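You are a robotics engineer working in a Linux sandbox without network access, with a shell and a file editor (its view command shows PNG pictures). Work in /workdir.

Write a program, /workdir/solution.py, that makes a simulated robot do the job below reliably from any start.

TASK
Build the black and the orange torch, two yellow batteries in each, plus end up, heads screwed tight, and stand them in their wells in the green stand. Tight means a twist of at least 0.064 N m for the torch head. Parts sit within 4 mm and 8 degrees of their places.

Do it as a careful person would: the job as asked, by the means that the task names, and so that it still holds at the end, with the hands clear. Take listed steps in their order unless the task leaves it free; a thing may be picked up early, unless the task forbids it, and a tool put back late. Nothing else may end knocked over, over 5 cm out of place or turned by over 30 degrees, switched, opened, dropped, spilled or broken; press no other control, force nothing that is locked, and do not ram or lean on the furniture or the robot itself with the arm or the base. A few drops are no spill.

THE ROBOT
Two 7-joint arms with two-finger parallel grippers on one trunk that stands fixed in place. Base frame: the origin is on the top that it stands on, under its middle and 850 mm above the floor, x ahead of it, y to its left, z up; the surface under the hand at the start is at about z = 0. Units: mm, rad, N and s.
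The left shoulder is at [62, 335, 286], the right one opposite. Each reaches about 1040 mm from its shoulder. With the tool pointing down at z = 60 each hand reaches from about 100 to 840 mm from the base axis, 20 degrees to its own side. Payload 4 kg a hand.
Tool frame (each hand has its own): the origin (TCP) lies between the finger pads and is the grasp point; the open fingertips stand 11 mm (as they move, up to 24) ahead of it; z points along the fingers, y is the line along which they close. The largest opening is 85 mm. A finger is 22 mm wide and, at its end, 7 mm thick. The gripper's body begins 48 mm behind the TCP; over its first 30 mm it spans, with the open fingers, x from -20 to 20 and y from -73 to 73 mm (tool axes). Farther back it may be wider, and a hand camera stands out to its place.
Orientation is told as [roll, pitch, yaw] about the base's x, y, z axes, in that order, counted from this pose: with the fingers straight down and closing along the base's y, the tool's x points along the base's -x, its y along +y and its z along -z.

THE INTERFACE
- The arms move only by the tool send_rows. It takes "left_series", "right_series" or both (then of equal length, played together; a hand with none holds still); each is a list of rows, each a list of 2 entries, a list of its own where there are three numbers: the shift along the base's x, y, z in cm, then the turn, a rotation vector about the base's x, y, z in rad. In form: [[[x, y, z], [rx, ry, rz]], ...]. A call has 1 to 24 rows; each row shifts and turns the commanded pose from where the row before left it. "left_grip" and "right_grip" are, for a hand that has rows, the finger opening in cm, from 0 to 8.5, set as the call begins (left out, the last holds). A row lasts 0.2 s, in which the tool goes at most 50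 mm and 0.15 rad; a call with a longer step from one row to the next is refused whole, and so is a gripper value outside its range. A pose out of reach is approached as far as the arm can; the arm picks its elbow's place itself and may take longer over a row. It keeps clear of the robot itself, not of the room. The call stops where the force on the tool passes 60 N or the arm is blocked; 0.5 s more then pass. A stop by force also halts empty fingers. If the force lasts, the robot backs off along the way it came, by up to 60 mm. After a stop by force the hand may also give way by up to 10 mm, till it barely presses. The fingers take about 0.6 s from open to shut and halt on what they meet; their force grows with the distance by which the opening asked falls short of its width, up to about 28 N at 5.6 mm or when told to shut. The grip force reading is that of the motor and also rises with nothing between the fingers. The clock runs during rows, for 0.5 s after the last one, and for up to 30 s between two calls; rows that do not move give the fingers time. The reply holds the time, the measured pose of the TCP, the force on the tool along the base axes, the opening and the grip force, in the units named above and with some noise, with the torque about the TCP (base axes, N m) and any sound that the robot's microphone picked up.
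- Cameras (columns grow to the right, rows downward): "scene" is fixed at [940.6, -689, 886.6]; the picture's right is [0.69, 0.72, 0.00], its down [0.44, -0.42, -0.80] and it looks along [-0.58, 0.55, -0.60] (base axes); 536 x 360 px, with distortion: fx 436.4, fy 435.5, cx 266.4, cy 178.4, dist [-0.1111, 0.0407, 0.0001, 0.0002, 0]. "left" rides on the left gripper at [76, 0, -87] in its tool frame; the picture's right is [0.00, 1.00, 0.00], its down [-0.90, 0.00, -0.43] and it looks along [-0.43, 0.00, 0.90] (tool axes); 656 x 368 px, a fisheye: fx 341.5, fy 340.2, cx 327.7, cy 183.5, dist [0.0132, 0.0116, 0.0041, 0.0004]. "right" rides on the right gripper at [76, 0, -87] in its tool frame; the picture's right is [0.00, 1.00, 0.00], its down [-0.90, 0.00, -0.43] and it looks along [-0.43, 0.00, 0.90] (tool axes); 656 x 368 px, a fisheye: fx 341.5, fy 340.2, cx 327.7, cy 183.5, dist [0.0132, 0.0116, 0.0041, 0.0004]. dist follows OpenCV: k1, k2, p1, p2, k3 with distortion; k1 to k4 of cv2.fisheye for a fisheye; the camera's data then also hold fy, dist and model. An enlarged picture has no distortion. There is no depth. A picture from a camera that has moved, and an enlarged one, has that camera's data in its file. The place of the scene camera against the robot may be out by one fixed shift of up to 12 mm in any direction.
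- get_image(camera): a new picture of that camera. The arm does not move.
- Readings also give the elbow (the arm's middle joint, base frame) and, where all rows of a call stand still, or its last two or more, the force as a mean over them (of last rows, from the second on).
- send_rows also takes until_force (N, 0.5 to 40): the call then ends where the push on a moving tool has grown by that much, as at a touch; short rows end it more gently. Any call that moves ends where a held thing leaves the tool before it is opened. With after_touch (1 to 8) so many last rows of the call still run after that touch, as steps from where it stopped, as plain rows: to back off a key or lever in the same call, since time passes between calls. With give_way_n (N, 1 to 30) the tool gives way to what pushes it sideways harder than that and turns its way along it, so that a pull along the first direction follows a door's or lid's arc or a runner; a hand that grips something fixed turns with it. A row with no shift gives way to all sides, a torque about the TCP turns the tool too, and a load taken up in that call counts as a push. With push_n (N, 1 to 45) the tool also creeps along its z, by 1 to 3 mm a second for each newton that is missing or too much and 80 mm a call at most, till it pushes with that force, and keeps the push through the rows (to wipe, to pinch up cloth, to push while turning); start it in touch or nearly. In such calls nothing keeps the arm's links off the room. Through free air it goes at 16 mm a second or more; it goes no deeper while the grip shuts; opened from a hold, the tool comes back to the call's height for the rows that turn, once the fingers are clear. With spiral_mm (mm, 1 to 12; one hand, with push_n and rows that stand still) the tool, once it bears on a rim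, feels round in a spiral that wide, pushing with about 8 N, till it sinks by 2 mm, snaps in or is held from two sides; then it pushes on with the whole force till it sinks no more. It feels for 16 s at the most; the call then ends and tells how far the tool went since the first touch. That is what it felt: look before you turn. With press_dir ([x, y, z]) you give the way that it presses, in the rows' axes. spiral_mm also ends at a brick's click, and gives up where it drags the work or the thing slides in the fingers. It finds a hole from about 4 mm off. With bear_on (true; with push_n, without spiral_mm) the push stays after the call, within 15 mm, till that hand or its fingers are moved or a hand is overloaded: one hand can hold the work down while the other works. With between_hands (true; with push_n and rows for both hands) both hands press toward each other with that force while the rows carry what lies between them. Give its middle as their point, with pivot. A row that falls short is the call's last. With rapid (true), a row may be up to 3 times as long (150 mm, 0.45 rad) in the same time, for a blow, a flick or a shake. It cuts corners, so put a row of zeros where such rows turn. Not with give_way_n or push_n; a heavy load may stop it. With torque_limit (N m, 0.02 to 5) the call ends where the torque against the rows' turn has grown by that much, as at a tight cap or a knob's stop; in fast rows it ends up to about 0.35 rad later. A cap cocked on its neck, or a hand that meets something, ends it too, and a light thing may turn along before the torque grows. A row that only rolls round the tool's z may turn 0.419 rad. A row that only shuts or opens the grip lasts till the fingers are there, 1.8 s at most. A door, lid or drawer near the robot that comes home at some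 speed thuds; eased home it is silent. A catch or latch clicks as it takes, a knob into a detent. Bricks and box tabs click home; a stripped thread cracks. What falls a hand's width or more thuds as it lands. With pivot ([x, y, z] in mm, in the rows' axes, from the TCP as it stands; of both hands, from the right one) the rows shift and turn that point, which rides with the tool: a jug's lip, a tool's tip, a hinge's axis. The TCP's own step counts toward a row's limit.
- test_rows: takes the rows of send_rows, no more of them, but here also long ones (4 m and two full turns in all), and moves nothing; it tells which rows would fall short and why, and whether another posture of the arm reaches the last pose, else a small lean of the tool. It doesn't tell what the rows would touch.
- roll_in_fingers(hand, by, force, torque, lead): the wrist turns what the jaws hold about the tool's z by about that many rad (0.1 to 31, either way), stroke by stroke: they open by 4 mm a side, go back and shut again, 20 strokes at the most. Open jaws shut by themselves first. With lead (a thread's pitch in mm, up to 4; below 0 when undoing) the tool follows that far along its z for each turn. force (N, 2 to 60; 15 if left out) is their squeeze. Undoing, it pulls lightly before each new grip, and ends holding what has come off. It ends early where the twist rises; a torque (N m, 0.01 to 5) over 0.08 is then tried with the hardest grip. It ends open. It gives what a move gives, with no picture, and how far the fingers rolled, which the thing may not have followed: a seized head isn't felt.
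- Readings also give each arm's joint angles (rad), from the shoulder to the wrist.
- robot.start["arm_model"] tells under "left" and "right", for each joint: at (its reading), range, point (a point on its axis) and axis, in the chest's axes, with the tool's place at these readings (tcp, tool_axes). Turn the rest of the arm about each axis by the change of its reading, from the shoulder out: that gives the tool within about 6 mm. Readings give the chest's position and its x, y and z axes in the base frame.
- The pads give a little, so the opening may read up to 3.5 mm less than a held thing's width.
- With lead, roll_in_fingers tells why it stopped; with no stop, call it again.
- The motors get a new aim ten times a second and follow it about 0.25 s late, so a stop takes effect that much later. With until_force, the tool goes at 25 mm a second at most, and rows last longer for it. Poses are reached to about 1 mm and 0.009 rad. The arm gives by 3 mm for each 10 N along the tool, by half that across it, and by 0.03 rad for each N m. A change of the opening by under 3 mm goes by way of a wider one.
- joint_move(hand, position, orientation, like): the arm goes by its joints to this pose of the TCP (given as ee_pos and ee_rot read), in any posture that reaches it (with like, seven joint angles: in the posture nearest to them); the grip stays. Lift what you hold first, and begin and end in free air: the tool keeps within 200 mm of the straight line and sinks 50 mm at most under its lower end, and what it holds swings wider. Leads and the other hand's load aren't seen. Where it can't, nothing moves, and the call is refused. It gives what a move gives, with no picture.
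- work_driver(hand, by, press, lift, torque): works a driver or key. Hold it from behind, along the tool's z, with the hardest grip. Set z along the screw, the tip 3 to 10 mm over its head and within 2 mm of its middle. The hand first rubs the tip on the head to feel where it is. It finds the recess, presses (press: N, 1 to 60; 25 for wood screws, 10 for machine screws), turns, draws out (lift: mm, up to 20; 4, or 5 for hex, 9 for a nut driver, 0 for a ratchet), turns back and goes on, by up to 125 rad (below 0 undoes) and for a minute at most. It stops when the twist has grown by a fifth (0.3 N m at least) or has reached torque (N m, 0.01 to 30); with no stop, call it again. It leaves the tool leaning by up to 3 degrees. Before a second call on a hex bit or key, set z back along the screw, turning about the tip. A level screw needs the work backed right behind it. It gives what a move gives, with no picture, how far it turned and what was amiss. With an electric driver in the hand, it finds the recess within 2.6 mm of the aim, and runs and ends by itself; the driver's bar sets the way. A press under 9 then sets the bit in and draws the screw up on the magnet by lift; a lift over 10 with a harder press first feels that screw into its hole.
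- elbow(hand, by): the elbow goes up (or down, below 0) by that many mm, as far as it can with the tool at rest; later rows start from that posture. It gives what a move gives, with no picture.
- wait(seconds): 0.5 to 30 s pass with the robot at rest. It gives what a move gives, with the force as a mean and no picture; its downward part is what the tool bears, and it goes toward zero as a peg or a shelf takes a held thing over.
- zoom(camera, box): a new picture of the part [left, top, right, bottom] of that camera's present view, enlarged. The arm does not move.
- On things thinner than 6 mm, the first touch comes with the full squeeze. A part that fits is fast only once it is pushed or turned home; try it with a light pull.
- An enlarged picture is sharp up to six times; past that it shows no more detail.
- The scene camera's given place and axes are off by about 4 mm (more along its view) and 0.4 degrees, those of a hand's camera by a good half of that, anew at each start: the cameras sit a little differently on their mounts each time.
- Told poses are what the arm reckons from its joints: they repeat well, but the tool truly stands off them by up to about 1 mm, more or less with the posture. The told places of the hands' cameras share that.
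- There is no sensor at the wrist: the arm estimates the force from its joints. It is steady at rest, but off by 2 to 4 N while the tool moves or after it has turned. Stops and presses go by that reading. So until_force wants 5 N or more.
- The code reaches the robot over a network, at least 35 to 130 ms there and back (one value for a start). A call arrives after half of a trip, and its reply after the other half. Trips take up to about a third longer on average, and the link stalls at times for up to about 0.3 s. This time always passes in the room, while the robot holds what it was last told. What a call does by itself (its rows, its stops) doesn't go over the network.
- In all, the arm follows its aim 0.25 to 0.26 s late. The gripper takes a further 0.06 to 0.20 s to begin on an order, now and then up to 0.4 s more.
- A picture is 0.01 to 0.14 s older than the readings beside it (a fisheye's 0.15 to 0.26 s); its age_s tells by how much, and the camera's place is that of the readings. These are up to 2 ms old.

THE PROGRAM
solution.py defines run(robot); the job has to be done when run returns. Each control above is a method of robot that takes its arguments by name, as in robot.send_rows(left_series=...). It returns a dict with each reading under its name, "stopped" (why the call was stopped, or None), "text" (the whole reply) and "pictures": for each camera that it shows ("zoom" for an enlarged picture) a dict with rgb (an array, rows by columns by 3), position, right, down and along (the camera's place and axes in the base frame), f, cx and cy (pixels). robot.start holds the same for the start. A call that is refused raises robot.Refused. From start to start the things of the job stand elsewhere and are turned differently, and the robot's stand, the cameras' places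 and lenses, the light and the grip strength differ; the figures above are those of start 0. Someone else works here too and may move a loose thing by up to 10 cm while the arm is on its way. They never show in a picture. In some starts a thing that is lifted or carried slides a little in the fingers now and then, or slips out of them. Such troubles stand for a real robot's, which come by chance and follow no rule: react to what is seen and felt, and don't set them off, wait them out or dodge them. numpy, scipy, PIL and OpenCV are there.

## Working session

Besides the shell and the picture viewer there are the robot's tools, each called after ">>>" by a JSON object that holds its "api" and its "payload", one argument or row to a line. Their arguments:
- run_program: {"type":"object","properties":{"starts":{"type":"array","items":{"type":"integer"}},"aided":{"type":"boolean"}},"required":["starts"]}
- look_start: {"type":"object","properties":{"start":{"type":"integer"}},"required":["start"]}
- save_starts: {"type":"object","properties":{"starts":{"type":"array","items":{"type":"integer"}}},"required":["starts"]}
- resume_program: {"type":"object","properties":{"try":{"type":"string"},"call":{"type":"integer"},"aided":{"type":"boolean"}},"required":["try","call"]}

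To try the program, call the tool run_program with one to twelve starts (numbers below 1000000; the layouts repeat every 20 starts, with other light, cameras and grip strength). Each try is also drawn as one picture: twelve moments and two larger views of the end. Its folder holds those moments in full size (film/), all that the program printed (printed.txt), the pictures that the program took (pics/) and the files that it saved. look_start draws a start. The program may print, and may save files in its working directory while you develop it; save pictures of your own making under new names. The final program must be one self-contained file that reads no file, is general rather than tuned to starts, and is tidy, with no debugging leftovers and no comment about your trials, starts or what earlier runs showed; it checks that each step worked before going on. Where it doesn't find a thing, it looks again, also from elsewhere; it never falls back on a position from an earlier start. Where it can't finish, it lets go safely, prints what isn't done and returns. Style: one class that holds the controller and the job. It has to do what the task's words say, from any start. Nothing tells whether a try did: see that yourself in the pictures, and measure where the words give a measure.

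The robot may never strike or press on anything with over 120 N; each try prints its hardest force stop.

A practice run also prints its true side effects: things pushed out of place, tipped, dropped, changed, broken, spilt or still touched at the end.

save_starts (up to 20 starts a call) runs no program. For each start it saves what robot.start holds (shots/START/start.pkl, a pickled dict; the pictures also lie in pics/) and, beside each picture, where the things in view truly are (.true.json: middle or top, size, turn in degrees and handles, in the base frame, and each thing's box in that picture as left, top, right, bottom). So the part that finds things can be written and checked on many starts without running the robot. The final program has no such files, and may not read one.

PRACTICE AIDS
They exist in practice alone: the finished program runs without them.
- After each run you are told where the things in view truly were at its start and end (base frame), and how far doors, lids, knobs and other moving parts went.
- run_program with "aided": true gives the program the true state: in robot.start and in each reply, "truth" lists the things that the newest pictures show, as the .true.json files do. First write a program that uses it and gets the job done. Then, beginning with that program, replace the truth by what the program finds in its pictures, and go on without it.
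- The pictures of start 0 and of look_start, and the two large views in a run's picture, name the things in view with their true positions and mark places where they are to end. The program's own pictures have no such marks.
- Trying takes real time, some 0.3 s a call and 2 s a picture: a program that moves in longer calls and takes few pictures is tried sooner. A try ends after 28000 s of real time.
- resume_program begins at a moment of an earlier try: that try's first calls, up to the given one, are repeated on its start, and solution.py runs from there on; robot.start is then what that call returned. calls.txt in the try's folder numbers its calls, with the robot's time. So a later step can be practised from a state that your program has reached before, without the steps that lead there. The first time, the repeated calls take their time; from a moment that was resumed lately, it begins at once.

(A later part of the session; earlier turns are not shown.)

```bash
cd /workdir && wc -l src/*.py && cat src/a_head.py
```

```text
  222 src/a_head.py
  407 src/b_vision.py
  441 src/c_control.py
  267 src/d_find.py
  490 src/e_job.py
    4 src/f_run.py
 1831 total
"""Builds the black and the orange torch and stands them in their wells.

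Each torch is built in the bench's slotted tube, which keeps the barrel from turning while the head is screwed on.
All parts are round, and are measured by laying their outlines on the edges in the hand cameras' pictures.
Lengths are in mm, angles in rad, and places in the base frame unless told otherwise.
"""
from dataclasses import dataclass, field, replace

import cv2
import numpy as np
from scipy.optimize import least_squares
from scipy.spatial.transform import Rotation, Slerp

UP = np.array([0.0, 0.0, 1.0])
TOOL_DOWN = np.diag([-1.0, 1.0, -1.0])
HANDS = ('left', 'right')
OTHER = {'left': 'right', 'right': 'left'}
SIDE = {'left': 1.0, 'right': -1.0}
STILL = [[0.0, 0.0, 0.0], [0.0, 0.0, 0.0]]
ROLL_LIMIT = 2.6
TWIST = 0.2                                     # N m, with which the heads are tightened

# Radius and length of the parts, and how far the fingers reach down them.
SIZES = {'battery': (13.0, 50.0), 'barrel': (16.5, 122.0), 'head': (21.3, 30.0), 'torch': (21.3, 142.0)}
FINGER_REACH = 23.0
SWITCH_LEVEL = 67.0                             # from a barrel's foot up to its switch

# Colour planes in which edges are sought.
LIGHT, YELLOW, ORANGE = range(3)

# Outlines, from the middle of the top face. A row is (kind, radius, level, plane, sign). 'side' is the pair of
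# flanks, down to a further level; 'end' the silhouette of an end; 'band' a line round the wall; 'ring' a circle on
# an end face, or as deep in a recess as told, with the radius of its mouth; 'near' a ring's half toward the camera;
# and 'hint' such a half of the tube round the part, which helps to find it but not to measure it. The sign tells
# whether the plane rises or falls outward (for a band: toward the foot); 0 is either.
OUTLINES = {
    'yellow battery': [('ring', 12.55, -1.0, LIGHT, -1), ('side', 12.9, -10.0, YELLOW, -1, -46.0),
                       ('band', 12.7, -8.4, YELLOW, 1), ('band', 12.7, -48.4, YELLOW, -1), ('ring', 12.5, -49.5, LIGHT, 0)],
    'black well': [('ring', 19.4, 0.0, LIGHT, -1), ('ring', 27.0, 0.0, LIGHT, 1)],
    'orange well': [('ring', 19.3, 0.0, ORANGE, 1), ('ring', 27.0, 0.0, ORANGE, -1)],
    'tube': [('ring', 17.35, 0.0, LIGHT, 1), ('end', 20.7, 0.0, LIGHT, -1)],
}
for name, paint, fall, border in (('black', LIGHT, 1, 0), ('orange', ORANGE, -1, -1)):
    OUTLINES[name + ' rim'] = [('ring', 14.05, 0.0, LIGHT, 1), ('end', 16.35, -1.1, paint, fall),
                               ('hint', 17.35, -14.0, LIGHT, 1)]
    OUTLINES[name + ' barrel'] = OUTLINES[name + ' rim'][:2] + [
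        ('side', 16.4, -4.0, paint, fall, -118.0), ('end', 16.3, -122.0, paint, fall)]
    OUTLINES[name + ' lens'] = [('near', 18.7, -0.1, paint, -fall), ('ring', 18.75, -1.2, paint, -fall, 1.0, 18.7),
                                ('end', 21.2, 0.0, paint, border), ('side', 21.6, -8.0, paint, border, -24.0)]
    OUTLINES[name + ' head'] = OUTLINES[name + ' lens'] + [
        ('end', 20.7, -30.0, paint, border), ('ring', 17.0, -30.0, LIGHT, 0),
        ('ring', 12.45, -19.6, LIGHT, 1, 10.4, 16.3), ('ring', 3.0, -25.9, LIGHT, -1, 4.0, 16.3)]
    OUTLINES[name + ' torch'] = OUTLINES[name + ' lens'] + [
        ('side', 16.4, -45.0, paint, fall, -138.0), ('end', 16.3, -142.0, paint, fall)]

# The bench's fixed furniture, from the middle of the green stand, with y from the orange well to the black one.
WELL_SPACING, WELL_TOP, WELL_DEPTH = 84.0, 40.0, 34.0
TUBE_MOUTH, TUBE_AXIS, TUBE_DEPTH = (-54.2, 490.8, 208.4), (0.07, -0.12, 0.99), 108.0
NEST = (-72.5, 403.0, 36.0)
# Boxes (x, y, half x, half y, turn, rounding, bottom, top) to keep clear of.
FURNITURE = np.array([
    (0, 0, 31, 77, 0, 0, 0, 40),            # green stand
    (-72, 450, 55, 110, 0, 0, 0, 36),       # fixture plate
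    (-115, 471, 16, 38, 0.75, 0, 0, 75),    # its sensor
    (-64, 508, 12, 14, 0, 22, 0, 150),      # tube, with its leads
    (-56, 494, 2, 4, 0, 22, 0, 208),
    (-15, 228, 83, 44, -0.84, 0, 0, 36),    # second fixture
    (-88, 251, 15, 24, 0.75, 0, 0, 58),
    (-40, 268, 14, 14, 0, 0, 0, 80),
    (44, 178, 14, 14, 0, 0, 0, 80),
    (176, 202, 48, 85, 0, 0, 0, 21),        # bulb fixture
    (178, 196, 36, 52, 0, 0, 0, 58),
    (137, 170, 26, 38, 0, 0, 0, 310),
    (87, 128, 23, 23, 0, 0, 0, 452),        # lamp post
    (87, 128, 31, 30, 0, 0, 0, 250),
    (105, -114, 37, 133, 0, 0, 0, 40),      # rack and its torches
    (105, -147, 0, 65, 0, 24, 0, 151),
    (-150, -44, 81, 58, 0, 0, 0, 15),       # tray and its batteries
    (-150, -47, 67, 44, 0, 0, 0, 55),
    (-35, -194, 22, 86, 0, 0, 0, 40),       # spare bulbs
    (-180, -194, 52, 66, 0, 0, 0, 55),      # battery tester
    (-150, -440, 65, 55, 0, 0, 0, 70),      # meters and supply
    (110, -380, 75, 80, 0, 0, 0, 80),
    (20, 1010, 100, 120, 0, 0, 0, 150),
    (-160, 560, 35, 290, 0, 0, 0, 1),       # cables
    (55, 385, 25, 20, 0, 0, 0, 1),
], float)

# The robot's own mast and arm mounts, as such boxes in the base frame.
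MAST = np.array([(0, 0, 0, 0, 0, 51, 0, 42), (0, 0, 28, 28, 0, 11, 42, 62), (0, 0, 0, 0, 0, 30, 62, 86),
                 (-16, 0, 90, 26, 0, 0, 86, 115), (-5, 0, 25, 20, 0, 0, 86, 250), (-45, 0, 30, 20, 0, 0, 86, 480),
                 (-95, 0, 40, 20, 0, 0, 86, 900)], float)
MOUNTS = np.array([(60, 330, 0, 0, 0, 50, 0, 330), (60, -330, 0, 0, 0, 50, 0, 330)], float)

# Spheres that cover an arm's links: the shares of wrist, elbow and shoulder in the centre, and the radius.
ARM = np.array([(0.85, 0.15, 0, 62), (0.68, 0.32, 0, 62), (0.51, 0.49, 0, 64), (0.34, 0.66, 0, 68), (0.17, 0.83, 0, 72),
                (0, 1, 0, 76), (0, 0.82, 0.18, 74), (0, 0.64, 0.36, 72), (0, 0.46, 0.54, 72)])


# Geometry

def norm(v):
    return np.linalg.norm(v, axis=-1)


def unit(v):
    v = np.asarray(v, float)
    return v / (norm(v)[..., None] + 1e-12)


def dot(a, b):
    return np.sum(a * b, axis=-1)


def aside(v, axis):
    """The part of v that is square to axis."""
    return v - axis * dot(v, axis)[..., None]


def across(v, axis):
    return unit(aside(v, axis))


def turn(vector):
    return Rotation.from_rotvec(vector).as_matrix()


def frame(z, x):
    """The axes (as columns) with this z, and x as near to the given one as may be."""
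    z = unit(z)
    x = across(np.asarray(x, float), z)
    return np.stack(np.broadcast_arrays(x, np.cross(z, x), z), axis=-1)


def square_to(axis):
    """Two unit vectors that are square to axis and to each other; the second is level."""
    return frame(axis, UP if abs(axis[2]) < 0.95 else [1.0, 0.0, 0.0]).T[:2]


def around(axis, count):
    """So many unit vectors, evenly spread round an axis."""
    angles = np.arange(count) * 2 * np.pi / count
    return np.column_stack([np.cos(angles), np.sin(angles)]) @ square_to(axis)


def angle(a, b):
    return np.arccos(np.clip(dot(unit(a), unit(b)), -1, 1))


def angle_about(axis, a, b):
    """The angle by which a must turn about axis to point toward b."""
    a, b = aside(a, axis), aside(b, axis)
    return np.arctan2(dot(np.cross(a, b), axis), dot(a, b))


def swing(a, b):
    """The least rotation that takes direction a to direction b."""
    return turn(unit(np.cross(a, b)) * angle(a, b))


def grid(*spans, step):
    """All shifts on a grid that reaches as far as each of these vectors, both ways."""
    shifts = np.zeros((1, 3))
    for span in spans:
        count = int(norm(span) / step)
        shifts = (shifts[:, None] + np.outer(np.arange(-count, count + 1) * step, unit(span))).reshape(-1, 3)
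    return shifts


def fingertip(opening):
    """How far ahead of the TCP the fingertips stand at this opening."""
    return np.interp(opening, [0, 26, 45, 65, 85], [24.5, 24.0, 22.0, 18.0, 11.0])


def hand_spheres(opening):
    """Spheres (x, y, z, radius), in the tool frame, that cover the hand."""
    half, tip = opening / 2, fingertip(opening)
    finger = [(x, half + 4, tip - 4, 4.5) for x in (-7, 7)]
    finger += [(x, half + 6.5, tip - z, 7) for x in (-5, 5) for z in (13, 24, 35)]
    finger += [(x, half + 17, tip - 52, 12) for x in (-6, 6)]
    finger += [(0, half / 2 + 33, -52, 18), (0, half / 5 + 47, -72, 18), (0, 18, -75, 27)]
    body = [(0, 0, -112, 40), (-38, 0, -90, 21), (-38, 0, -112, 21), (81, 0, -96, 24), (55, 0, -112, 16),
            (60, 24, -155, 30), (60, -24, -155, 30)] + [(0, 0, z, 46) for z in (-155, -195, -235, -275)]
    return np.array(finger + [(x, -y, z, r) for x, y, z, r in finger] + body + [(0, 0, -310, 58)], float)


def placed(spheres, position, axes):
    """Spheres of the tool frame, at tool poses (..., 3) and (..., 3, 3)."""
    centres = position[..., None, :] + spheres[:, :3] @ np.swapaxes(axes, -1, -2)
    return np.concatenate([centres, np.broadcast_to(spheres[:, 3:], centres.shape[:-1] + (1,))], axis=-1)


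def beyond(*offsets):
    """The distance to a box from a point that lies so far beyond it along each of its axes; below 0 inside."""
    return np.sqrt(np.sum(np.maximum(offsets, 0) ** 2, axis=0)) + np.minimum(np.max(offsets, axis=0), 0)


def beside_boxes(points, boxes):
    """How far each point is from each box, seen from above: (..., boxes)."""
    dx, dy = points[..., 0, None] - boxes[:, 0], points[..., 1, None] - boxes[:, 1]
    cos, sin = np.cos(boxes[:, 4]), np.sin(boxes[:, 4])
    return beyond(np.abs(cos * dx + sin * dy) - boxes[:, 2], np.abs(cos * dy - sin * dx) - boxes[:, 3]) - boxes[:, 5]


def box_distances(points, boxes):
    """How far each point is from the nearest of the boxes."""
    levels = points[..., 2, None]
    return beyond(beside_boxes(points, boxes), np.maximum(levels - boxes[:, 7], boxes[:, 6] - levels)).min(axis=-1)


def box_gaps(spheres, boxes):
    """For each set of spheres (..., n, 4) the least gap to the boxes."""
    return (box_distances(spheres, boxes) - spheres[..., 3]).min(axis=-1)


def sphere_gaps(spheres, others):
    """For each set of spheres (..., n, 4) the least gap to the other spheres (m, 4)."""
    a, b = spheres[..., :3], others[:, :3]
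    gaps = np.sqrt(np.maximum(dot(a, a)[..., None] - 2 * a @ b.T + dot(b, b), 0)) - others[:, 3]
    return (gaps.min(axis=-1) - spheres[..., 3]).min(axis=-1)
```

```bash
cd /workdir && cat src/b_vision.py
```

```text
# Vision. A view is a picture with its camera's lens, place ('eye') and axes.

def project(view, points):
    """The pixels (..., 2) at which a view shows points."""
    x, y, z = np.moveaxis((points - view['eye']) @ view['axes'], -1, 0)
    k = view.get('dist')
    if view.get('model') == 'fisheye':
        r = np.hypot(x, y) + 1e-9
        t = np.minimum(np.arctan2(r, z), 1.5)
        scale = t * (1 + k[0] * t ** 2 + k[1] * t ** 4 + k[2] * t ** 6 + k[3] * t ** 8) / r
    else:
        scale = 1 / np.maximum(z, 1.0)
        if k is not None:
            r2 = np.minimum((x * x + y * y) * scale ** 2, 2.0)
            scale = scale * (1 + k[0] * r2 + k[1] * r2 ** 2)
    return np.stack([view['cx'] + view['f'] * x * scale, view['cy'] + view.get('fy', view['f']) * y * scale], -1)


def pixels_per_mm(view, point):
    return view['f'] / norm(point - view['eye'])


def inside(view, pixels):
    rows, columns = view['rgb'].shape[:2]
    return np.all((pixels >= 2) & (pixels <= [columns - 3, rows - 3]), axis=-1)


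def sample(image, pixels):
    """The image's values at pixels (n, m, 2)."""
    pixels = pixels.astype(np.float32)
    return cv2.remap(image, pixels[..., 0], pixels[..., 1], cv2.INTER_LINEAR, borderMode=cv2.BORDER_REPLICATE)


def sample_planes(planes, plane, pixels):
    """The values at pixels (n, m, 2), each of the n rows in its own colour plane."""
    values = np.empty(pixels.shape[:2], np.float32)
    for index in np.unique(plane):
        values[plane == index] = sample(planes[index], pixels[plane == index])
    return values


def colour_planes(rgb):
    """Brightness, yellowness and orangeness of a picture."""
    red, green, blue = cv2.split(cv2.GaussianBlur(rgb.astype(np.float32), (0, 0), 1.0))
    return [0.5 * np.log((red + green + blue) / 3 + 12),
            (np.minimum(red, green) - blue) / (np.minimum(red, green) + blue + 30),
            (red - green) / (red + green + 30)]


def colour_map(view, height):
    """Where each colour shows on a level over the bench, on a 2 mm grid: the places, and a mask for each colour."""
    x, y = np.meshgrid(np.arange(-150.0, 800, 2), np.arange(-750.0, 800, 2), indexing='ij')
    places = np.dstack([x, y, np.full_like(x, height)])
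    pixels = project(view, places)
    shown = inside(view, pixels)
    if not shown.any():
        return places, dict.fromkeys(('yellow', 'orange', 'green', 'black'), shown)
    rgb = sample(view['rgb'], pixels).astype(np.float32)
    bench = rgb[shown]
    white = np.median(bench[bench.min(axis=1) >= np.percentile(bench.min(axis=1), 70)], axis=0) + 1
    hue, saturation, value = cv2.split(cv2.cvtColor(rgb / white, cv2.COLOR_RGB2HSV))
    vivid = shown & (saturation > 0.4) & (value > 0.15)
    return places, {'yellow': vivid & (hue > 33) & (hue < 58), 'orange': vivid & (hue > 8) & (hue <= 33),
                    'green': shown & (saturation > 0.22) & (value > 0.15) & (hue > 100) & (hue < 175),
                    'black': shown & (value < 0.45) & (saturation < 0.4)}


def behind(eye, points, spheres):
    """Which points are hidden from eye by any of the spheres."""
    sight, centres = (points - eye)[..., None, :], spheres[:, :3] - eye
    nearest = sight * np.clip(dot(sight, centres) / dot(sight, sight), 0, 1)[..., None]
    return np.any(norm(nearest - centres) < spheres[:, 3], axis=-1)


def hidden(view, points):
    """Which points the fingers of the camera's own hand, or the view's 'cover' of spheres, hide."""
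    if 'tcp' not in view:
        return np.zeros(len(points), bool)
    half, tip = view['opening'] / 2, fingertip(view['opening'])
    eye, ends = (view['eye'] - view['tcp']) @ view['tool'], (points - view['tcp']) @ view['tool']
    lengths = np.minimum(np.linspace(50, 160, 40)[:, None], norm(ends - eye))
    x, y, z = np.moveaxis(eye + unit(ends - eye) * lengths[..., None], -1, 0)
    pad = (np.abs(x) < 12.5) & (np.abs(y) > half - 0.7) & (np.abs(y) < half + 15) & (z < tip + 1.5)
    link = (np.abs(x) < 21) & (np.abs(y) > half - 8 * (z < tip - 52)) & (np.abs(y) < 75) & (z < tip - 38)
    return np.any(pad | link, axis=0) | behind(view['eye'], points, view.get('cover', np.zeros((0, 4))))


def contour(outline, top, axis, eye):
    """The points of an outline that face eye: places, tangents, outward directions, planes and signs."""
    toward = across(eye - top + 1e-6, axis)
    sideways = np.cross(axis, toward)
    distance, height = dot(eye - top, toward), dot(eye - top, axis)
    pieces = [(np.zeros((0, 3)),) * 3 + (np.zeros(0, int),) * 2]
    for kind, radius, level, plane, sign, *more in outline:
        flank = np.arccos(radius / max(distance, radius))
        facing = 1 if level > -15 else -1
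        face_shows = facing * (height - level) > 0.25 * distance
        if kind == 'ring' and face_shows:
            first, last = 0.05, 2 * np.pi - 0.05
        elif kind in ('near', 'hint') and face_shows:
            first, last = -1.3, 1.3
        elif kind == 'end' and facing * (height - level) > 0:
            first, last = flank + 0.2, 2 * np.pi - flank - 0.2
        elif kind in ('end', 'band', 'side') and flank > 0.6:
            first, last = 0.15 - flank, flank - 0.15
        else:
            continue
        if kind == 'side':
            count = int(min((level - more[0]) * distance / np.hypot(distance, height), 40))
            angles, levels = np.repeat([-flank, flank], count), np.tile(np.linspace(level, more[0], count), 2)
        else:
            angles = np.linspace(first, last, int((last - first) * max(radius, 6) / 1.3))
            levels = np.full(len(angles), level)
        radial = np.outer(np.cos(angles), toward) + np.outer(np.sin(angles), sideways)
        if kind == 'ring' and more:
            depth, mouth = more
            sight = radius * radial + (distance * toward - radius * radial) * depth / abs(height - level)
            radial, levels = radial[norm(sight) < mouth], levels[norm(sight) < mouth]
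        tangent = 0 * radial + axis if kind == 'side' else np.cross(axis, radial)
        out = {'band': 0 * radial - axis, 'end': radial + facing * axis}.get(kind, radial)
        pieces.append((top + np.outer(levels, axis) + radius * radial, tangent, out,
                       np.full(len(out), plane), np.full(len(out), sign)))
    return [np.concatenate(column) for column in zip(*pieces)]


def contour_in(view, outline, top, axis):
    """The contour's points that a view shows, with their pixels, pixel normals, planes and signs."""
    points, tangent, out, plane, sign = contour(outline, top, axis, view['eye'])
    pixels = project(view, points)
    normal = unit(project(view, points + 0.1 * tangent) - pixels)[:, ::-1] * [1, -1]
    normal *= np.sign(dot(normal, project(view, points + 0.1 * out) - pixels))[:, None]
    shown = inside(view, pixels) & ~hidden(view, points)
    return points[shown], pixels[shown], normal[shown], plane[shown], sign[shown]


def match(view, outline, guesses, blur):
    """Tries guesses (top, axis, shifts) of an outline's place. Returns the best one's score, top and axis.

    Each point counts for it where it lies on an edge that is blur (mm) wide, and against it where not.
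    """
    width = max(1.0, blur * pixels_per_mm(view, guesses[0][0]))
    planes = {row[3]: cv2.GaussianBlur(view['planes'][row[3]], (0, 0), 0.7 * width) for row in outline}
    best = -np.inf, guesses[0][0], guesses[0][1]
    for top, axis, shifts in guesses:
        points, _, normal, plane, sign = contour_in(view, outline, top, axis)
        if len(points) < 20:
            continue
        pixels, step = project(view, points[:, None] + shifts), width * normal[:, None]
        slope = sample_planes(planes, plane, pixels + step) - sample_planes(planes, plane, pixels - step)
        slope = np.where(sign[:, None] == 0, np.abs(slope), slope * sign[:, None])
        scores = np.sum(np.tanh(slope / 0.15) - 0.3, axis=0)
        if scores.max() > best[0]:
            best = scores.max(), top + shifts[np.argmax(scores)], axis
    return best


def edge_points(view, outline, top, axis, reach):
    """The strongest edge within reach (mm) of each contour point: points, normals, edge pixels, strengths."""
    points, pixels, normal, plane, sign = contour_in(view, [row for row in outline if row[0] != 'hint'], top, axis)
    width = max(3.0, reach * pixels_per_mm(view, top))
    steps = np.arange(-width - 1.5, width + 1.51, 0.5)
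    values = sample_planes(view['planes'], plane, pixels[:, None] + steps[None, :, None] * normal[:, None])
    slope = values[:, 6:] - values[:, :-6]
    slope = np.where(sign[:, None] == 0, np.abs(slope), slope * sign[:, None])
    best = np.argmax(slope * (1 - 0.4 * (steps[3:-3] / width) ** 2), axis=1)
    return points, normal, pixels + steps[3:-3][best][:, None] * normal, slope[np.arange(len(points)), best]


def remounted(view, error):
    """The view with its camera shifted (mm) and turned (rad) in the tool frame."""
    tool = view['tool']
    return dict(view, eye=view['eye'] + tool @ error[:3], axes=turn(tool @ error[3:]) @ view['axes'])


MOUNT_SPREAD = np.array([3.0, 2.5, 4.5, 0.004, 0.004, 0.004])


@dataclass
class Fit:
    """Where an outline was found, the share of it that lies on edges, and so many points in all."""
    top: np.ndarray
    axis: np.ndarray
    share: float
    count: int
    mount: np.ndarray

    @property
    def score(self):
        return (self.share - 0.55) * self.count


def fit(views, outline, top, axis, shifts, turns, mount=False, reaches=(1.5, 0.8, 0.5)):
    """Fits an outline to the edges in views, from top and axis.

    The three shifts (mm) and two turns (rotation vectors) tell by about how much it may be off.
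    With mount, the camera's error of mounting is fitted too.
    """
    def unpack(x):
        seen = [remounted(view, x[5:] * MOUNT_SPREAD) for view in views] if mount else views
        return top + x[:3] @ shifts, turn(x[3:5] @ turns), seen

    def misses(x, matches):
        centre, rotation, seen = unpack(x)
        return np.concatenate([dot(project(view, centre + local @ rotation.T) - found, normal) / scale
                               for view, (local, normal, found, scale) in zip(seen, matches)])

    def cost(x, matches, spread):
        miss = misses(x, matches) / spread
        return np.concatenate([0.3 * np.sign(miss) * np.sqrt(np.log1p(miss ** 2)), x])

    x = np.zeros(11 if mount else 5)
    for reach in reaches:
        centre, rotation, seen = unpack(x)
        matches, count = [], 0
        for view in seen:
            points, normal, found, strength = edge_points(view, outline, centre, rotation @ axis, reach)
            good = strength > 0.025
            count += len(points)
            matches.append(((points[good] - centre) @ rotation, normal[good], found[good], pixels_per_mm(view, centre)))
        x = least_squares(cost, x, args=(matches, 0.3 * reach), x_scale='jac', max_nfev=25).x
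    centre, rotation, _ = unpack(x)
    tolerance = max(0.4, norm(views[0]['eye'] - centre) / 600)
    share = np.sum(np.abs(misses(x, matches)) < tolerance) / max(count, 40)
    return Fit(centre, rotation @ axis, share, count, x[5:] * MOUNT_SPREAD if mount else np.zeros(6))


def fit_standing(view, outline, top, axis, span, doubt=0.2):
    """Finds an outline of known level and axis within span (mm) of where it is expected.

    doubt tells by about how much its level may seem to be off.
    """
    plane, sight, start = square_to(axis), unit(top - view['eye']), top
    for reach, step in ((span, 1.2), (2.0, 0.5)):
        start = match(view, outline, [(start, axis, grid(*(reach * plane), step=step))], step)[1]
    found = fit([view], outline, start, axis, np.vstack([20 * plane, doubt * sight]), 0.002 * plane)
    sight = found.top - view['eye']
    return replace(found, top=found.top + sight * dot(top - found.top, axis) / dot(sight, axis))


def fit_lying(view, outline, top, axis, length, span, sweep):
    """Finds the outline of a lying part within span (mm) and sweep (rad) of where it is expected."""
    for reach, arc, step in ((span, sweep, 1.5), (3.0, 5 / length, 0.7)):
        middle, shifts = top - axis * length / 2, grid([reach, 0, 0], [0, reach, 0], step=step)
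        axes = turn(grid(arc * UP, step=3 * step / length)) @ axis
        _, top, axis = match(view, outline, [(middle + a * length / 2, a, shifts) for a in axes], step)
    return fit([view], outline, top, axis, np.diag([20, 20, 0.7]), np.array([0.3 * UP, 0.02 * np.cross(UP, axis)]))


def fit_mount(views, tops, outline, axis):
    """How a hand's camera is off on its mount, from views in which an outline of known level seemed to be at tops.

    Returns the outline's fit, with that error.
    """
    def misses(x):
        seen = [(project(remounted(view, x[3:] * MOUNT_SPREAD), tops[0] + x[:3]) - project(view, top))
                / (0.2 * pixels_per_mm(view, top)) for view, top in zip(views, tops)]
        return np.concatenate(seen + [x[3:], [x[:3] @ axis / 0.3]])

    x = least_squares(misses, np.zeros(9), loss='soft_l1', f_scale=2).x
    plane, error = square_to(axis), x[3:] * MOUNT_SPREAD
    found = fit([remounted(view, error) for view in views], outline, tops[0] + x[:3], axis,
                np.vstack([20 * plane, 0.3 * axis]), 0.005 * plane, mount=True, reaches=(2.0, 1.2, 0.8, 0.5))
    return replace(found, mount=error + found.mount)


def find_tab(view, barrel):
    """The direction of the brass tab on a barrel's rim, which lies over its switch; None if it does not show."""
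    if dot(unit(view['eye'] - barrel.top), barrel.axis) < 0.25:
        return None
    directions = around(barrel.axis, 360)
    points = barrel.top + np.array([14.3, 14.8, 15.3])[:, None, None] * directions
    plane = view['planes'][LIGHT] if barrel.colour == 'black' else -view['planes'][ORANGE]
    arcs = (np.arange(360)[:, None] + np.arange(-16, 17)) % 360
    values = sample(plane, project(view, points)).min(axis=0)[arcs]
    heights = np.minimum(np.mean(values[:, 9:14] - values[:, :5], axis=1), np.mean(values[:, -14:-9] - values[:, -5:], axis=1))
    heights[hidden(view, points[0])[arcs].mean(axis=1) > 0.2] = 0
    peak = np.argmax(heights)
    if heights[peak] < 0.05:
        return None
    profile = values[peak] - np.linspace(values[peak, :3].mean(), values[peak, -3:].mean(), 33)
    return unit(np.clip(profile / np.median(profile[10:-10]) - 0.3, 0, 0.4) @ directions[arcs[peak]])


# The things of the job

@dataclass(eq=False)
class Part:
    """A round part, told by the middle of its top face and the direction from its foot to its top.

    top is None while its place is not known; it is then sought from `near` on. key is the direction of a
    barrel's switch, sunk how deep the part sits in something, turned how far a head has been screwed on, and
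    missed where a close look did not show the part. vain_axes are the tool's axes in grasps that came to nothing.
    """
    colour: str
    kind: str
    top: np.ndarray = None
    axis: np.ndarray = field(default_factory=UP.copy)
    key: np.ndarray = None
    sunk: float = 0.0
    turned: float = 0.0
    near: np.ndarray = None
    missed: list = field(default_factory=list)
    vain_axes: list = field(default_factory=list)

    def __str__(self):
        return f'{self.colour} {self.kind}'

    @property
    def radius(self):
        return SIZES[self.kind][0]

    @property
    def length(self):
        return SIZES[self.kind][1]

    @property
    def by_ends(self):
        """Whether this part, told in the tool frame, has its ends toward the fingers."""
        return abs(self.axis[1]) > 0.7

    @property
    def widths(self):
        """The least and the greatest width of this part, told in the tool frame, between the fingers."""
        if self.by_ends:
            return self.length, self.length
        return 2 * SIZES['barrel' if self.kind == 'torch' else self.kind][0], 2 * self.radius

    @property
    def middle(self):
        return self.top - self.axis * self.length / 2

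    @property
    def foot(self):
        return self.top - self.axis * self.length

    @property
    def lying(self):
        return abs(self.axis[2]) < 0.7

    @property
    def outline(self):
        """What shows of the part: of one that sits in something, only its top."""
        shown = {'barrel': 'rim'}.get(self.kind, 'lens') if self.sunk else self.kind
        return OUTLINES[f'{self.colour} {shown}']

    @property
    def reversed(self):
        return replace(self, top=self.foot, axis=-self.axis)

    def lose(self, near=None):
        self.near, self.top, self.sunk, self.turned = self.middle if near is None else near, None, 0.0, 0.0

    def spheres(self):
        first, last = self.radius * 0.7, self.length - self.radius * 0.7
        levels = np.linspace(first, max(first, last), int(1.5 * self.length / self.radius) + 1)
        return np.column_stack([self.top - np.outer(levels, self.axis), np.full(len(levels), self.radius * 1.1)])

    def carried(self, position, axes):
        """This part, which is told in the tool frame, in the base frame."""
        return replace(self, top=position + axes @ self.top, axis=axes @ self.axis,
                       key=None if self.key is None else axes @ self.key)

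    def gripped(self, position, axes):
        """This part in the frame of a tool at this pose."""
        return self.carried(-axes.T @ position, axes.T)

    def tool_poses(self, top, axis, keys):
        """Tool poses that bring this part, told in the tool frame, to top and axis, turned toward each of keys."""
        key = square_to(self.axis)[0] if self.key is None else self.key
        axes = frame(axis, keys) @ frame(self.axis, key).T
        return top - axes @ self.top, axes


@dataclass
class Seat:
    """Where a part is to go: a mouth with its outline (None for the bare bench), and how deep the foot goes in.

    In a firm seat the part comes to bear; in another it is let go as far down as the fingers can take it.
    key is the direction in which a barrel's switch has to point.
    """
    outline: str
    top: np.ndarray
    axis: np.ndarray
    depth: float
    firm: bool
    key: np.ndarray = None


@dataclass
class Grasp:
    """A tool pose about a part and the way out from it. From a direct one the part goes straight to its seat."""
    hand: str
    position: np.ndarray
    axes: np.ndarray
    way_out: np.ndarray
    opening: float
    direct: bool


class Trouble(Exception):
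    """A step did not work."""


class Missing(Trouble):
    """A part is nowhere to be seen."""
```

```bash
cd /workdir && cat src/d_find.py
```

```text
    # Finding things

    def find_stand(self):
        """Finds the green stand and from it the bench's furniture. The hands keep high and near the robot."""
        for x in (290.0, 220.0, 150.0):
            for hand in HANDS:
                self.move(hand, self.position(hand) * [0, 1, 1] + [x, 0, 0])
            for camera in ('right', 'left', 'scene'):
                wells = self.spot_wells(camera)
                if wells is not None:
                    return self.lay_out(*wells)
        raise Trouble('the green stand is not to be seen')

    def spot_wells(self, camera):
        """The middles of the orange and the black well, or None if this camera does not show them."""
        places, masks = colour_map(self.picture(camera), WELL_TOP)
        radius = 2 * np.hypot(*np.mgrid[-20:21, -20:21])
        ring, disc = (np.abs(radius - 23.5) < 4).astype(float), (radius < 40).astype(float)
        rings = (cv2.filter2D(masks['orange'].astype(float), -1, 2 * ring / ring.sum() - 2 * disc / disc.sum())
                 + cv2.filter2D(masks['green'].astype(float), -1, disc / disc.sum()))
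        peak = np.unravel_index(np.argmax(rings), rings.shape)
        directions = around(UP, 90)
        cells = np.array(peak)[::-1] + np.linspace(15, 60, 30)[:, None, None] * directions[:, 1::-1]
        toward = directions[np.argmax(np.convolve(np.tile(sample(masks['green'].astype(np.float32), cells).sum(axis=0), 3),
                                                  np.hanning(15), 'same')[90:180])]
        guesses = places[peak] + np.outer([0, WELL_SPACING], toward)
        view = self.close_up(camera, guesses, 50)
        orange, black = (fit_standing(view, OUTLINES[name], guess, UP, 20, doubt=4)
                         for name, guess in zip(('orange well', 'black well'), guesses))
        if min(orange.share, black.share) < 0.5 or abs(norm(black.top - orange.top) - WELL_SPACING) > 4:
            return None
        return orange.top, black.top

    def lay_out(self, orange, black):
        """Places the bench's furniture from its two wells."""
        origin, yaw = (orange + black) * [0.5, 0.5, 0], angle_about(UP, np.array([0.0, 1.0, 0.0]), black - orange)
        axes = turn(yaw * UP)
        boxes = FURNITURE + [0, 0, 0, 0, yaw, 0, 0, 0]
        boxes[:, :2] = origin[:2] + boxes[:, :2] @ axes[:2, :2].T
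        self.boxes = np.vstack([MAST, boxes])
        self.wells = {colour: Seat(colour + ' well', top, UP, WELL_DEPTH, True)
                      for colour, top in (('orange', orange), ('black', black))}
        self.tube = Seat('tube', origin + axes @ TUBE_MOUTH, axes @ unit(TUBE_AXIS), 122 - FINGER_REACH - 4, False)
        self.nest = origin + axes @ NEST

    def calibrate(self, hand, name, top, axis):
        """Works out how the hand's camera sits, from views all round an outline of known level.

        Returns the outline's fit and the views.
        """
        outline, views, tops = OUTLINES[name], [], []
        self.park(OTHER[hand])
        way = 1 if self.present_roll(hand) < 0 else -1
        for roll, height in ((-2.3, 120), (-1.9, 50), (-0.5, 50), (0.9, 50), (1.3, 120)):
            rises, rolls = (values.ravel() for values in np.meshgrid(np.arange(0.0, 100, 20), [0, -0.25, 0.25]))
            positions = top + np.outer(height + rises, axis)
            axes = self.rolled(hand, positions, 0 * positions - axis, way * roll + rolls)
            clear = self.room(hand, positions, axes, self.opening(hand)) > 12
            if clear.any():
                self.go(hand, positions, axes, np.where(clear, rises / 20 + 2 * np.abs(rolls), np.inf))
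                view = self.close_up(hand, top, 36)
                found = fit_standing(view, outline, top, axis, 16, doubt=5)
                if found.share > 0.4:
                    views.append(view)
                    tops.append(top := found.top)
        found = fit_mount(views, tops, outline, axis) if len(views) >= 3 else None
        if found is None or found.share < 0.5:
            raise Trouble(f'the {name} is not to be seen')
        self.camera[hand] = remounted(dict(self.camera[hand], tool=np.eye(3)), found.mount)
        return found, [remounted(view, found.mount) for view in views]

    def support(self, point):
        """The level of the bench, or of the furniture, under a point."""
        level = self.boxes[(beside_boxes(point, self.boxes) < 0) & (self.boxes[:, 6] == 0), 7].max(initial=0)
        return level if level > 20 else 0.0

    def lookouts(self, near):
        """Yields cameras in turn, each from another place: first those that show a point, then all over the bench."""
        yield from (hand for hand in HANDS if hand not in self.parked)
        middle = self.wells['black'].top * [0, 0.5, 0]
        spots = [middle + [x, y, 0] for x in (170, 450) for y in (-60, 220)]
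        looks = [(spot, 0 if spot[0] < 300 else 2) for spot in spots] + [(spot, side) for side in (1, 3) for spot in spots]
        if near is not None:
            looks = [(near * [1, 1, 0], side) for side in (2, 0, 1, 3)] + looks
        for spot, side in looks:
            bearings = side * np.pi / 2 + np.array([0, -0.4, 0.4])
            directions = unit(np.column_stack([np.cos(bearings), np.sin(bearings), np.full(3, 1.7)]))
            try:
                yield self.vantage(spot, directions, 440)
            except Trouble:
                continue

    def search(self, wanted):
        """Looks from one place after another until the parts are found."""
        refused, near = [], wanted[0].near
        for camera in self.lookouts(near):
            view = self.picture(camera)
            places, masks = colour_map(view, 25.0)
            for colour in sorted({part.colour for part in wanted}):
                missing = [part for part in wanted if part.colour == colour]
                if colour == 'black' and near is not None and inside(view, project(view, near * [1, 1, 0])):
                    self.recognise(camera, near * [1, 1, 0] + 45 * UP, missing, 110)
                tries = 0
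                for spot in self.patches(places, masks[colour], near, 420 if colour == 'black' else np.inf):
                    missing = [part for part in missing if part.top is None]
                    if not missing or tries == 8:
                        break
                    if not self.explained(view, spot, colour) and sum(norm(spot - other) < 20 for other in refused) < 2:
                        tries += 1
                        if not self.recognise(camera, spot, missing, 16):
                            refused.append(spot)
            wanted = [part for part in wanted if part.top is None]
            if not wanted:
                return
        raise Missing('not to be found: ' + ', '.join(map(str, wanted)))

    @staticmethod
    def patches(places, mask, near, radius):
        """The middles of the patches in a mask that lie within a radius of near, the likeliest first."""
        cover = cv2.GaussianBlur(mask.astype(np.float32), (0, 0), 3.0)
        rank = np.where(cover > 0.45, cv2.GaussianBlur(cover, (0, 0), 3.0), -np.inf)
        if near is not None:
            away = norm(aside(places - near, UP))
            rank = np.where(away < radius, rank - away / 1500, -np.inf)
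        for _ in range(150):
            peak = np.unravel_index(np.argmax(rank), rank.shape)
            if not np.isfinite(rank[peak]):
                return
            yield places[peak]
            rank[max(peak[0] - 13, 0):peak[0] + 14, max(peak[1] - 13, 0):peak[1] + 14] = -np.inf

    def explained(self, view, spot, colour):
        """Whether what shows at a spot is a known part, the furniture or the robot."""
        rises = np.arange(0.0, 430, 6)
        sight = spot + np.outer((rises + 4 - spot[2]) / (view['eye'][2] - spot[2]), view['eye'] - spot)
        boxes = self.boxes if colour == 'black' else self.boxes[len(MAST):]
        boxes = boxes[boxes[:, 7] > (20 if colour == 'black' else 38)]
        known = [spheres + [0, 0, 0, 5] for spheres in self.loose_spheres()]
        return (box_distances(sight, boxes).min() < 3 or hidden(view, spot[None])[0]
                or bool(known) and behind(view['eye'], sight[0], np.concatenate(known)))

    def recognise(self, camera, spot, candidates, span):
        """Looks closely at a spot and gives its place to the one of the candidate parts that is there, if any."""
        view = self.close_up(camera, spot, span + 0.7 * max(part.length for part in candidates) + 15)
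        ray = (view['eye'] - spot) / (view['eye'] - spot)[2]
        kinds = {part.kind: part for part in candidates if part.top is None}.values()
        floors = sorted({0.0, 36.0 * (self.support(spot + 25 * ray) > 0 or span > 50)})
        others = [other.middle for other in self.parts if other.top is not None and not self.holder(other)]
        results = []
        for axes, enough in (([UP], 0.74), ([-UP], 0.8), (around(UP, 48), 1.0)):
            for part in kinds:
                for floor in floors:
                    found = self.try_poses(view, part, spot, ray, floor, axes, span)
                    middle = found.top - found.axis * part.length / 2
                    if (found.share > 0.62 and abs(self.support(middle) - floor) < 5
                            and all(norm(other - middle) > 20 for other in others)
                            and sum(norm(place - middle) < 20 for place in part.missed) < 2):
                        results.append((found, part))
            if any(found.share > enough and found.count > 80 for found, _ in results):
                break
        if results:
            found, part = max(results, key=lambda result: result[0].score)
            part.top, part.axis, part.key = found.top, found.axis, None
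        return bool(results)

    @staticmethod
    def try_poses(view, part, spot, ray, floor, axes, span):
        """The best fit of a part that rests on a floor, along one of these axes, where the ray through spot meets it."""
        outline, lying, guesses = OUTLINES[str(part)], len(axes) > 1, []
        level = floor + (min(part.radius, 19.0) if part.kind == 'torch' else part.radius) if lying else floor + part.length / 2
        for axis in axes:
            smear = (axis - ray * axis[2]) * part.length / 2 + [1e-3, 0, 0]
            shifts = grid(unit(smear) * max(norm(smear), span), span * np.cross(UP, unit(smear)), step=2.2)
            guesses.append((spot + ray * (level - spot[2]) + axis * part.length / 2, axis, shifts))
        if lying and span > 50:
            guesses = guesses[::4]
        _, top, axis = match(view, outline, guesses, 2.2)
        if lying:
            return fit_lying(view, outline, top, axis, part.length, 5, 0.15)
        return fit_standing(view, outline, top, axis, 5, doubt=3)

    def examine(self, hand, part):
        """Measures a part anew from close by; it is lost if it is not about where it was.

        Where an end faces the camera, this also tells which end it is.
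        """
        view = self.close_up(hand, [part.top] if part.sunk else [part.top, part.foot], part.radius + 18)
        sight = view['eye'] - part.middle
        end_shows = abs(sight @ part.axis) - part.length / 2 > 0.4 * norm(aside(sight, part.axis))
        fits = [fit_lying(view, part.outline, pose.top, pose.axis, part.length, 14, 0.25) if part.lying
                else replace(fit_standing(view, part.outline, pose.top, pose.axis, 7 if part.sunk else 16), axis=pose.axis)
                for pose in ([part, part.reversed] if end_shows and not part.sunk else [part])]
        found = max(fits, key=lambda found: found.score)
        if found.share > 0.5:
            part.top, part.axis = found.top, found.axis
            part.key = find_tab(view, part) if part.kind == 'barrel' and not part.lying else None
        elif not (part.sunk and self.confirm(part)):
            part.missed.append(part.middle)
            part.lose()
            raise Trouble(f'the {part} is not where it was')

    def examine_end(self, part):
        """Examines a lying part from beyond one of its ends."""
        side = np.cross(UP, part.axis)
        directions = unit([end * part.axis + off * side + UP for end in (-1, 1) for off in (0, -0.4, 0.4)])
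        self.examine(self.vantage(part.middle, directions, 170 + 0.8 * part.length), part)

    def confirm(self, part):
        """Looks, from up to three sides, whether a part that should sit in something does so."""
        directions = unit(part.axis + 0.45 * around(part.axis, 12))
        for _ in range(3):
            view = self.close_up(self.vantage(part.top, directions, 180), part.top, part.radius + 14)
            found = fit_standing(view, part.outline, part.top, part.axis, 7)
            if found.share > 0.55 and norm(found.top - part.top) < 4.5:
                part.top = found.top
                return True
            directions = directions[angle(directions, view['eye'] - part.top) > 0.5]
        return False

    def sits(self, part, seat, depth):
        """Whether the part is seen to sit in a seat, that deep."""
        dropped_at = part.near if part.top is None else None
        part.top, part.axis, part.sunk = seat.top + (part.length - depth) * seat.axis, seat.axis, depth
        if not self.confirm(part):
            part.lose(dropped_at)
        return part.top is not None

    def count_batteries(self, barrel):
        """Looks down the bore: the higher the topmost battery's bright cap, the more of the bore it fills."""
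        hand = self.vantage(barrel.top, barrel.axis[None], 170)
        view = self.close_up(hand, barrel.top, 26)
        found = fit_standing(view, barrel.outline, barrel.top, barrel.axis, 8)
        if found.share < 0.4:
            raise Trouble(f'the {barrel} is not to be seen')
        barrel.top = found.top
        directions, radii = around(barrel.axis, 48), np.arange(0.25, 14, 0.5)
        white = np.median(sample(view['rgb'], project(view, (barrel.top - 14 * barrel.axis + 19.5 * directions)[None]))[..., 1:])
        bore = sample(view['rgb'], project(view, barrel.top + radii[:, None, None] * directions))[..., 1:].mean(axis=-1)
        filled = np.average(np.mean(bore > 0.55 * white, axis=1), weights=radii)
        return int(filled > 0.27) + int(filled > 0.66)

    def gauge(self, hand):
        """Measures how the part now sits in the hand. Returns whether that could be seen."""
        part, pivot, closing = self.load(hand), self.position(hand), self.axes(hand)[:, 1]
        view = self.close_up(hand, [part.top, part.foot], part.radius + 12)
        outline, side = OUTLINES[str(part)], np.cross(closing, part.axis)
        turns = np.array([0.03 * closing, 0.003 * side])
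        found = fit([view], outline, part.top, part.axis, np.array([side, 0.2 * closing, 4 * part.axis]), turns,
                    reaches=(3.0, 1.5, 0.8, 0.5))
        if found.share < 0.7:
            shifts = grid(9 * side, 20 * part.axis, step=1.0)
            sag = angle_about(closing, part.axis, UP) * self.by_top(hand)
            pivoted = np.arange(min(sag, 0) - 0.45, max(sag, 0) + 0.45, 2 / part.length)
            guesses = [(pivot + rotation @ (part.top - pivot), rotation @ part.axis, shifts)
                       for rotation in turn(np.outer(pivoted, closing))]
            _, top, axis = match(view, outline, guesses, 1.0)
            slid = fit([view], outline, top, axis, np.array([4 * side, 0.2 * closing, 4 * axis]), 2 * turns)
            found = slid if slid.share > found.share + 0.1 else found
        if found.share < 0.4:
            return False
        part.top, part.axis = found.top, found.axis
        key = find_tab(view, part) if part.kind == 'barrel' else None
        if key is not None:
            part.key = unit(key + part.key) if part.key is not None and angle(key, part.key) < 0.07 else key
        self.hold[hand] = part.gripped(pivot, self.axes(hand))
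        return True
```

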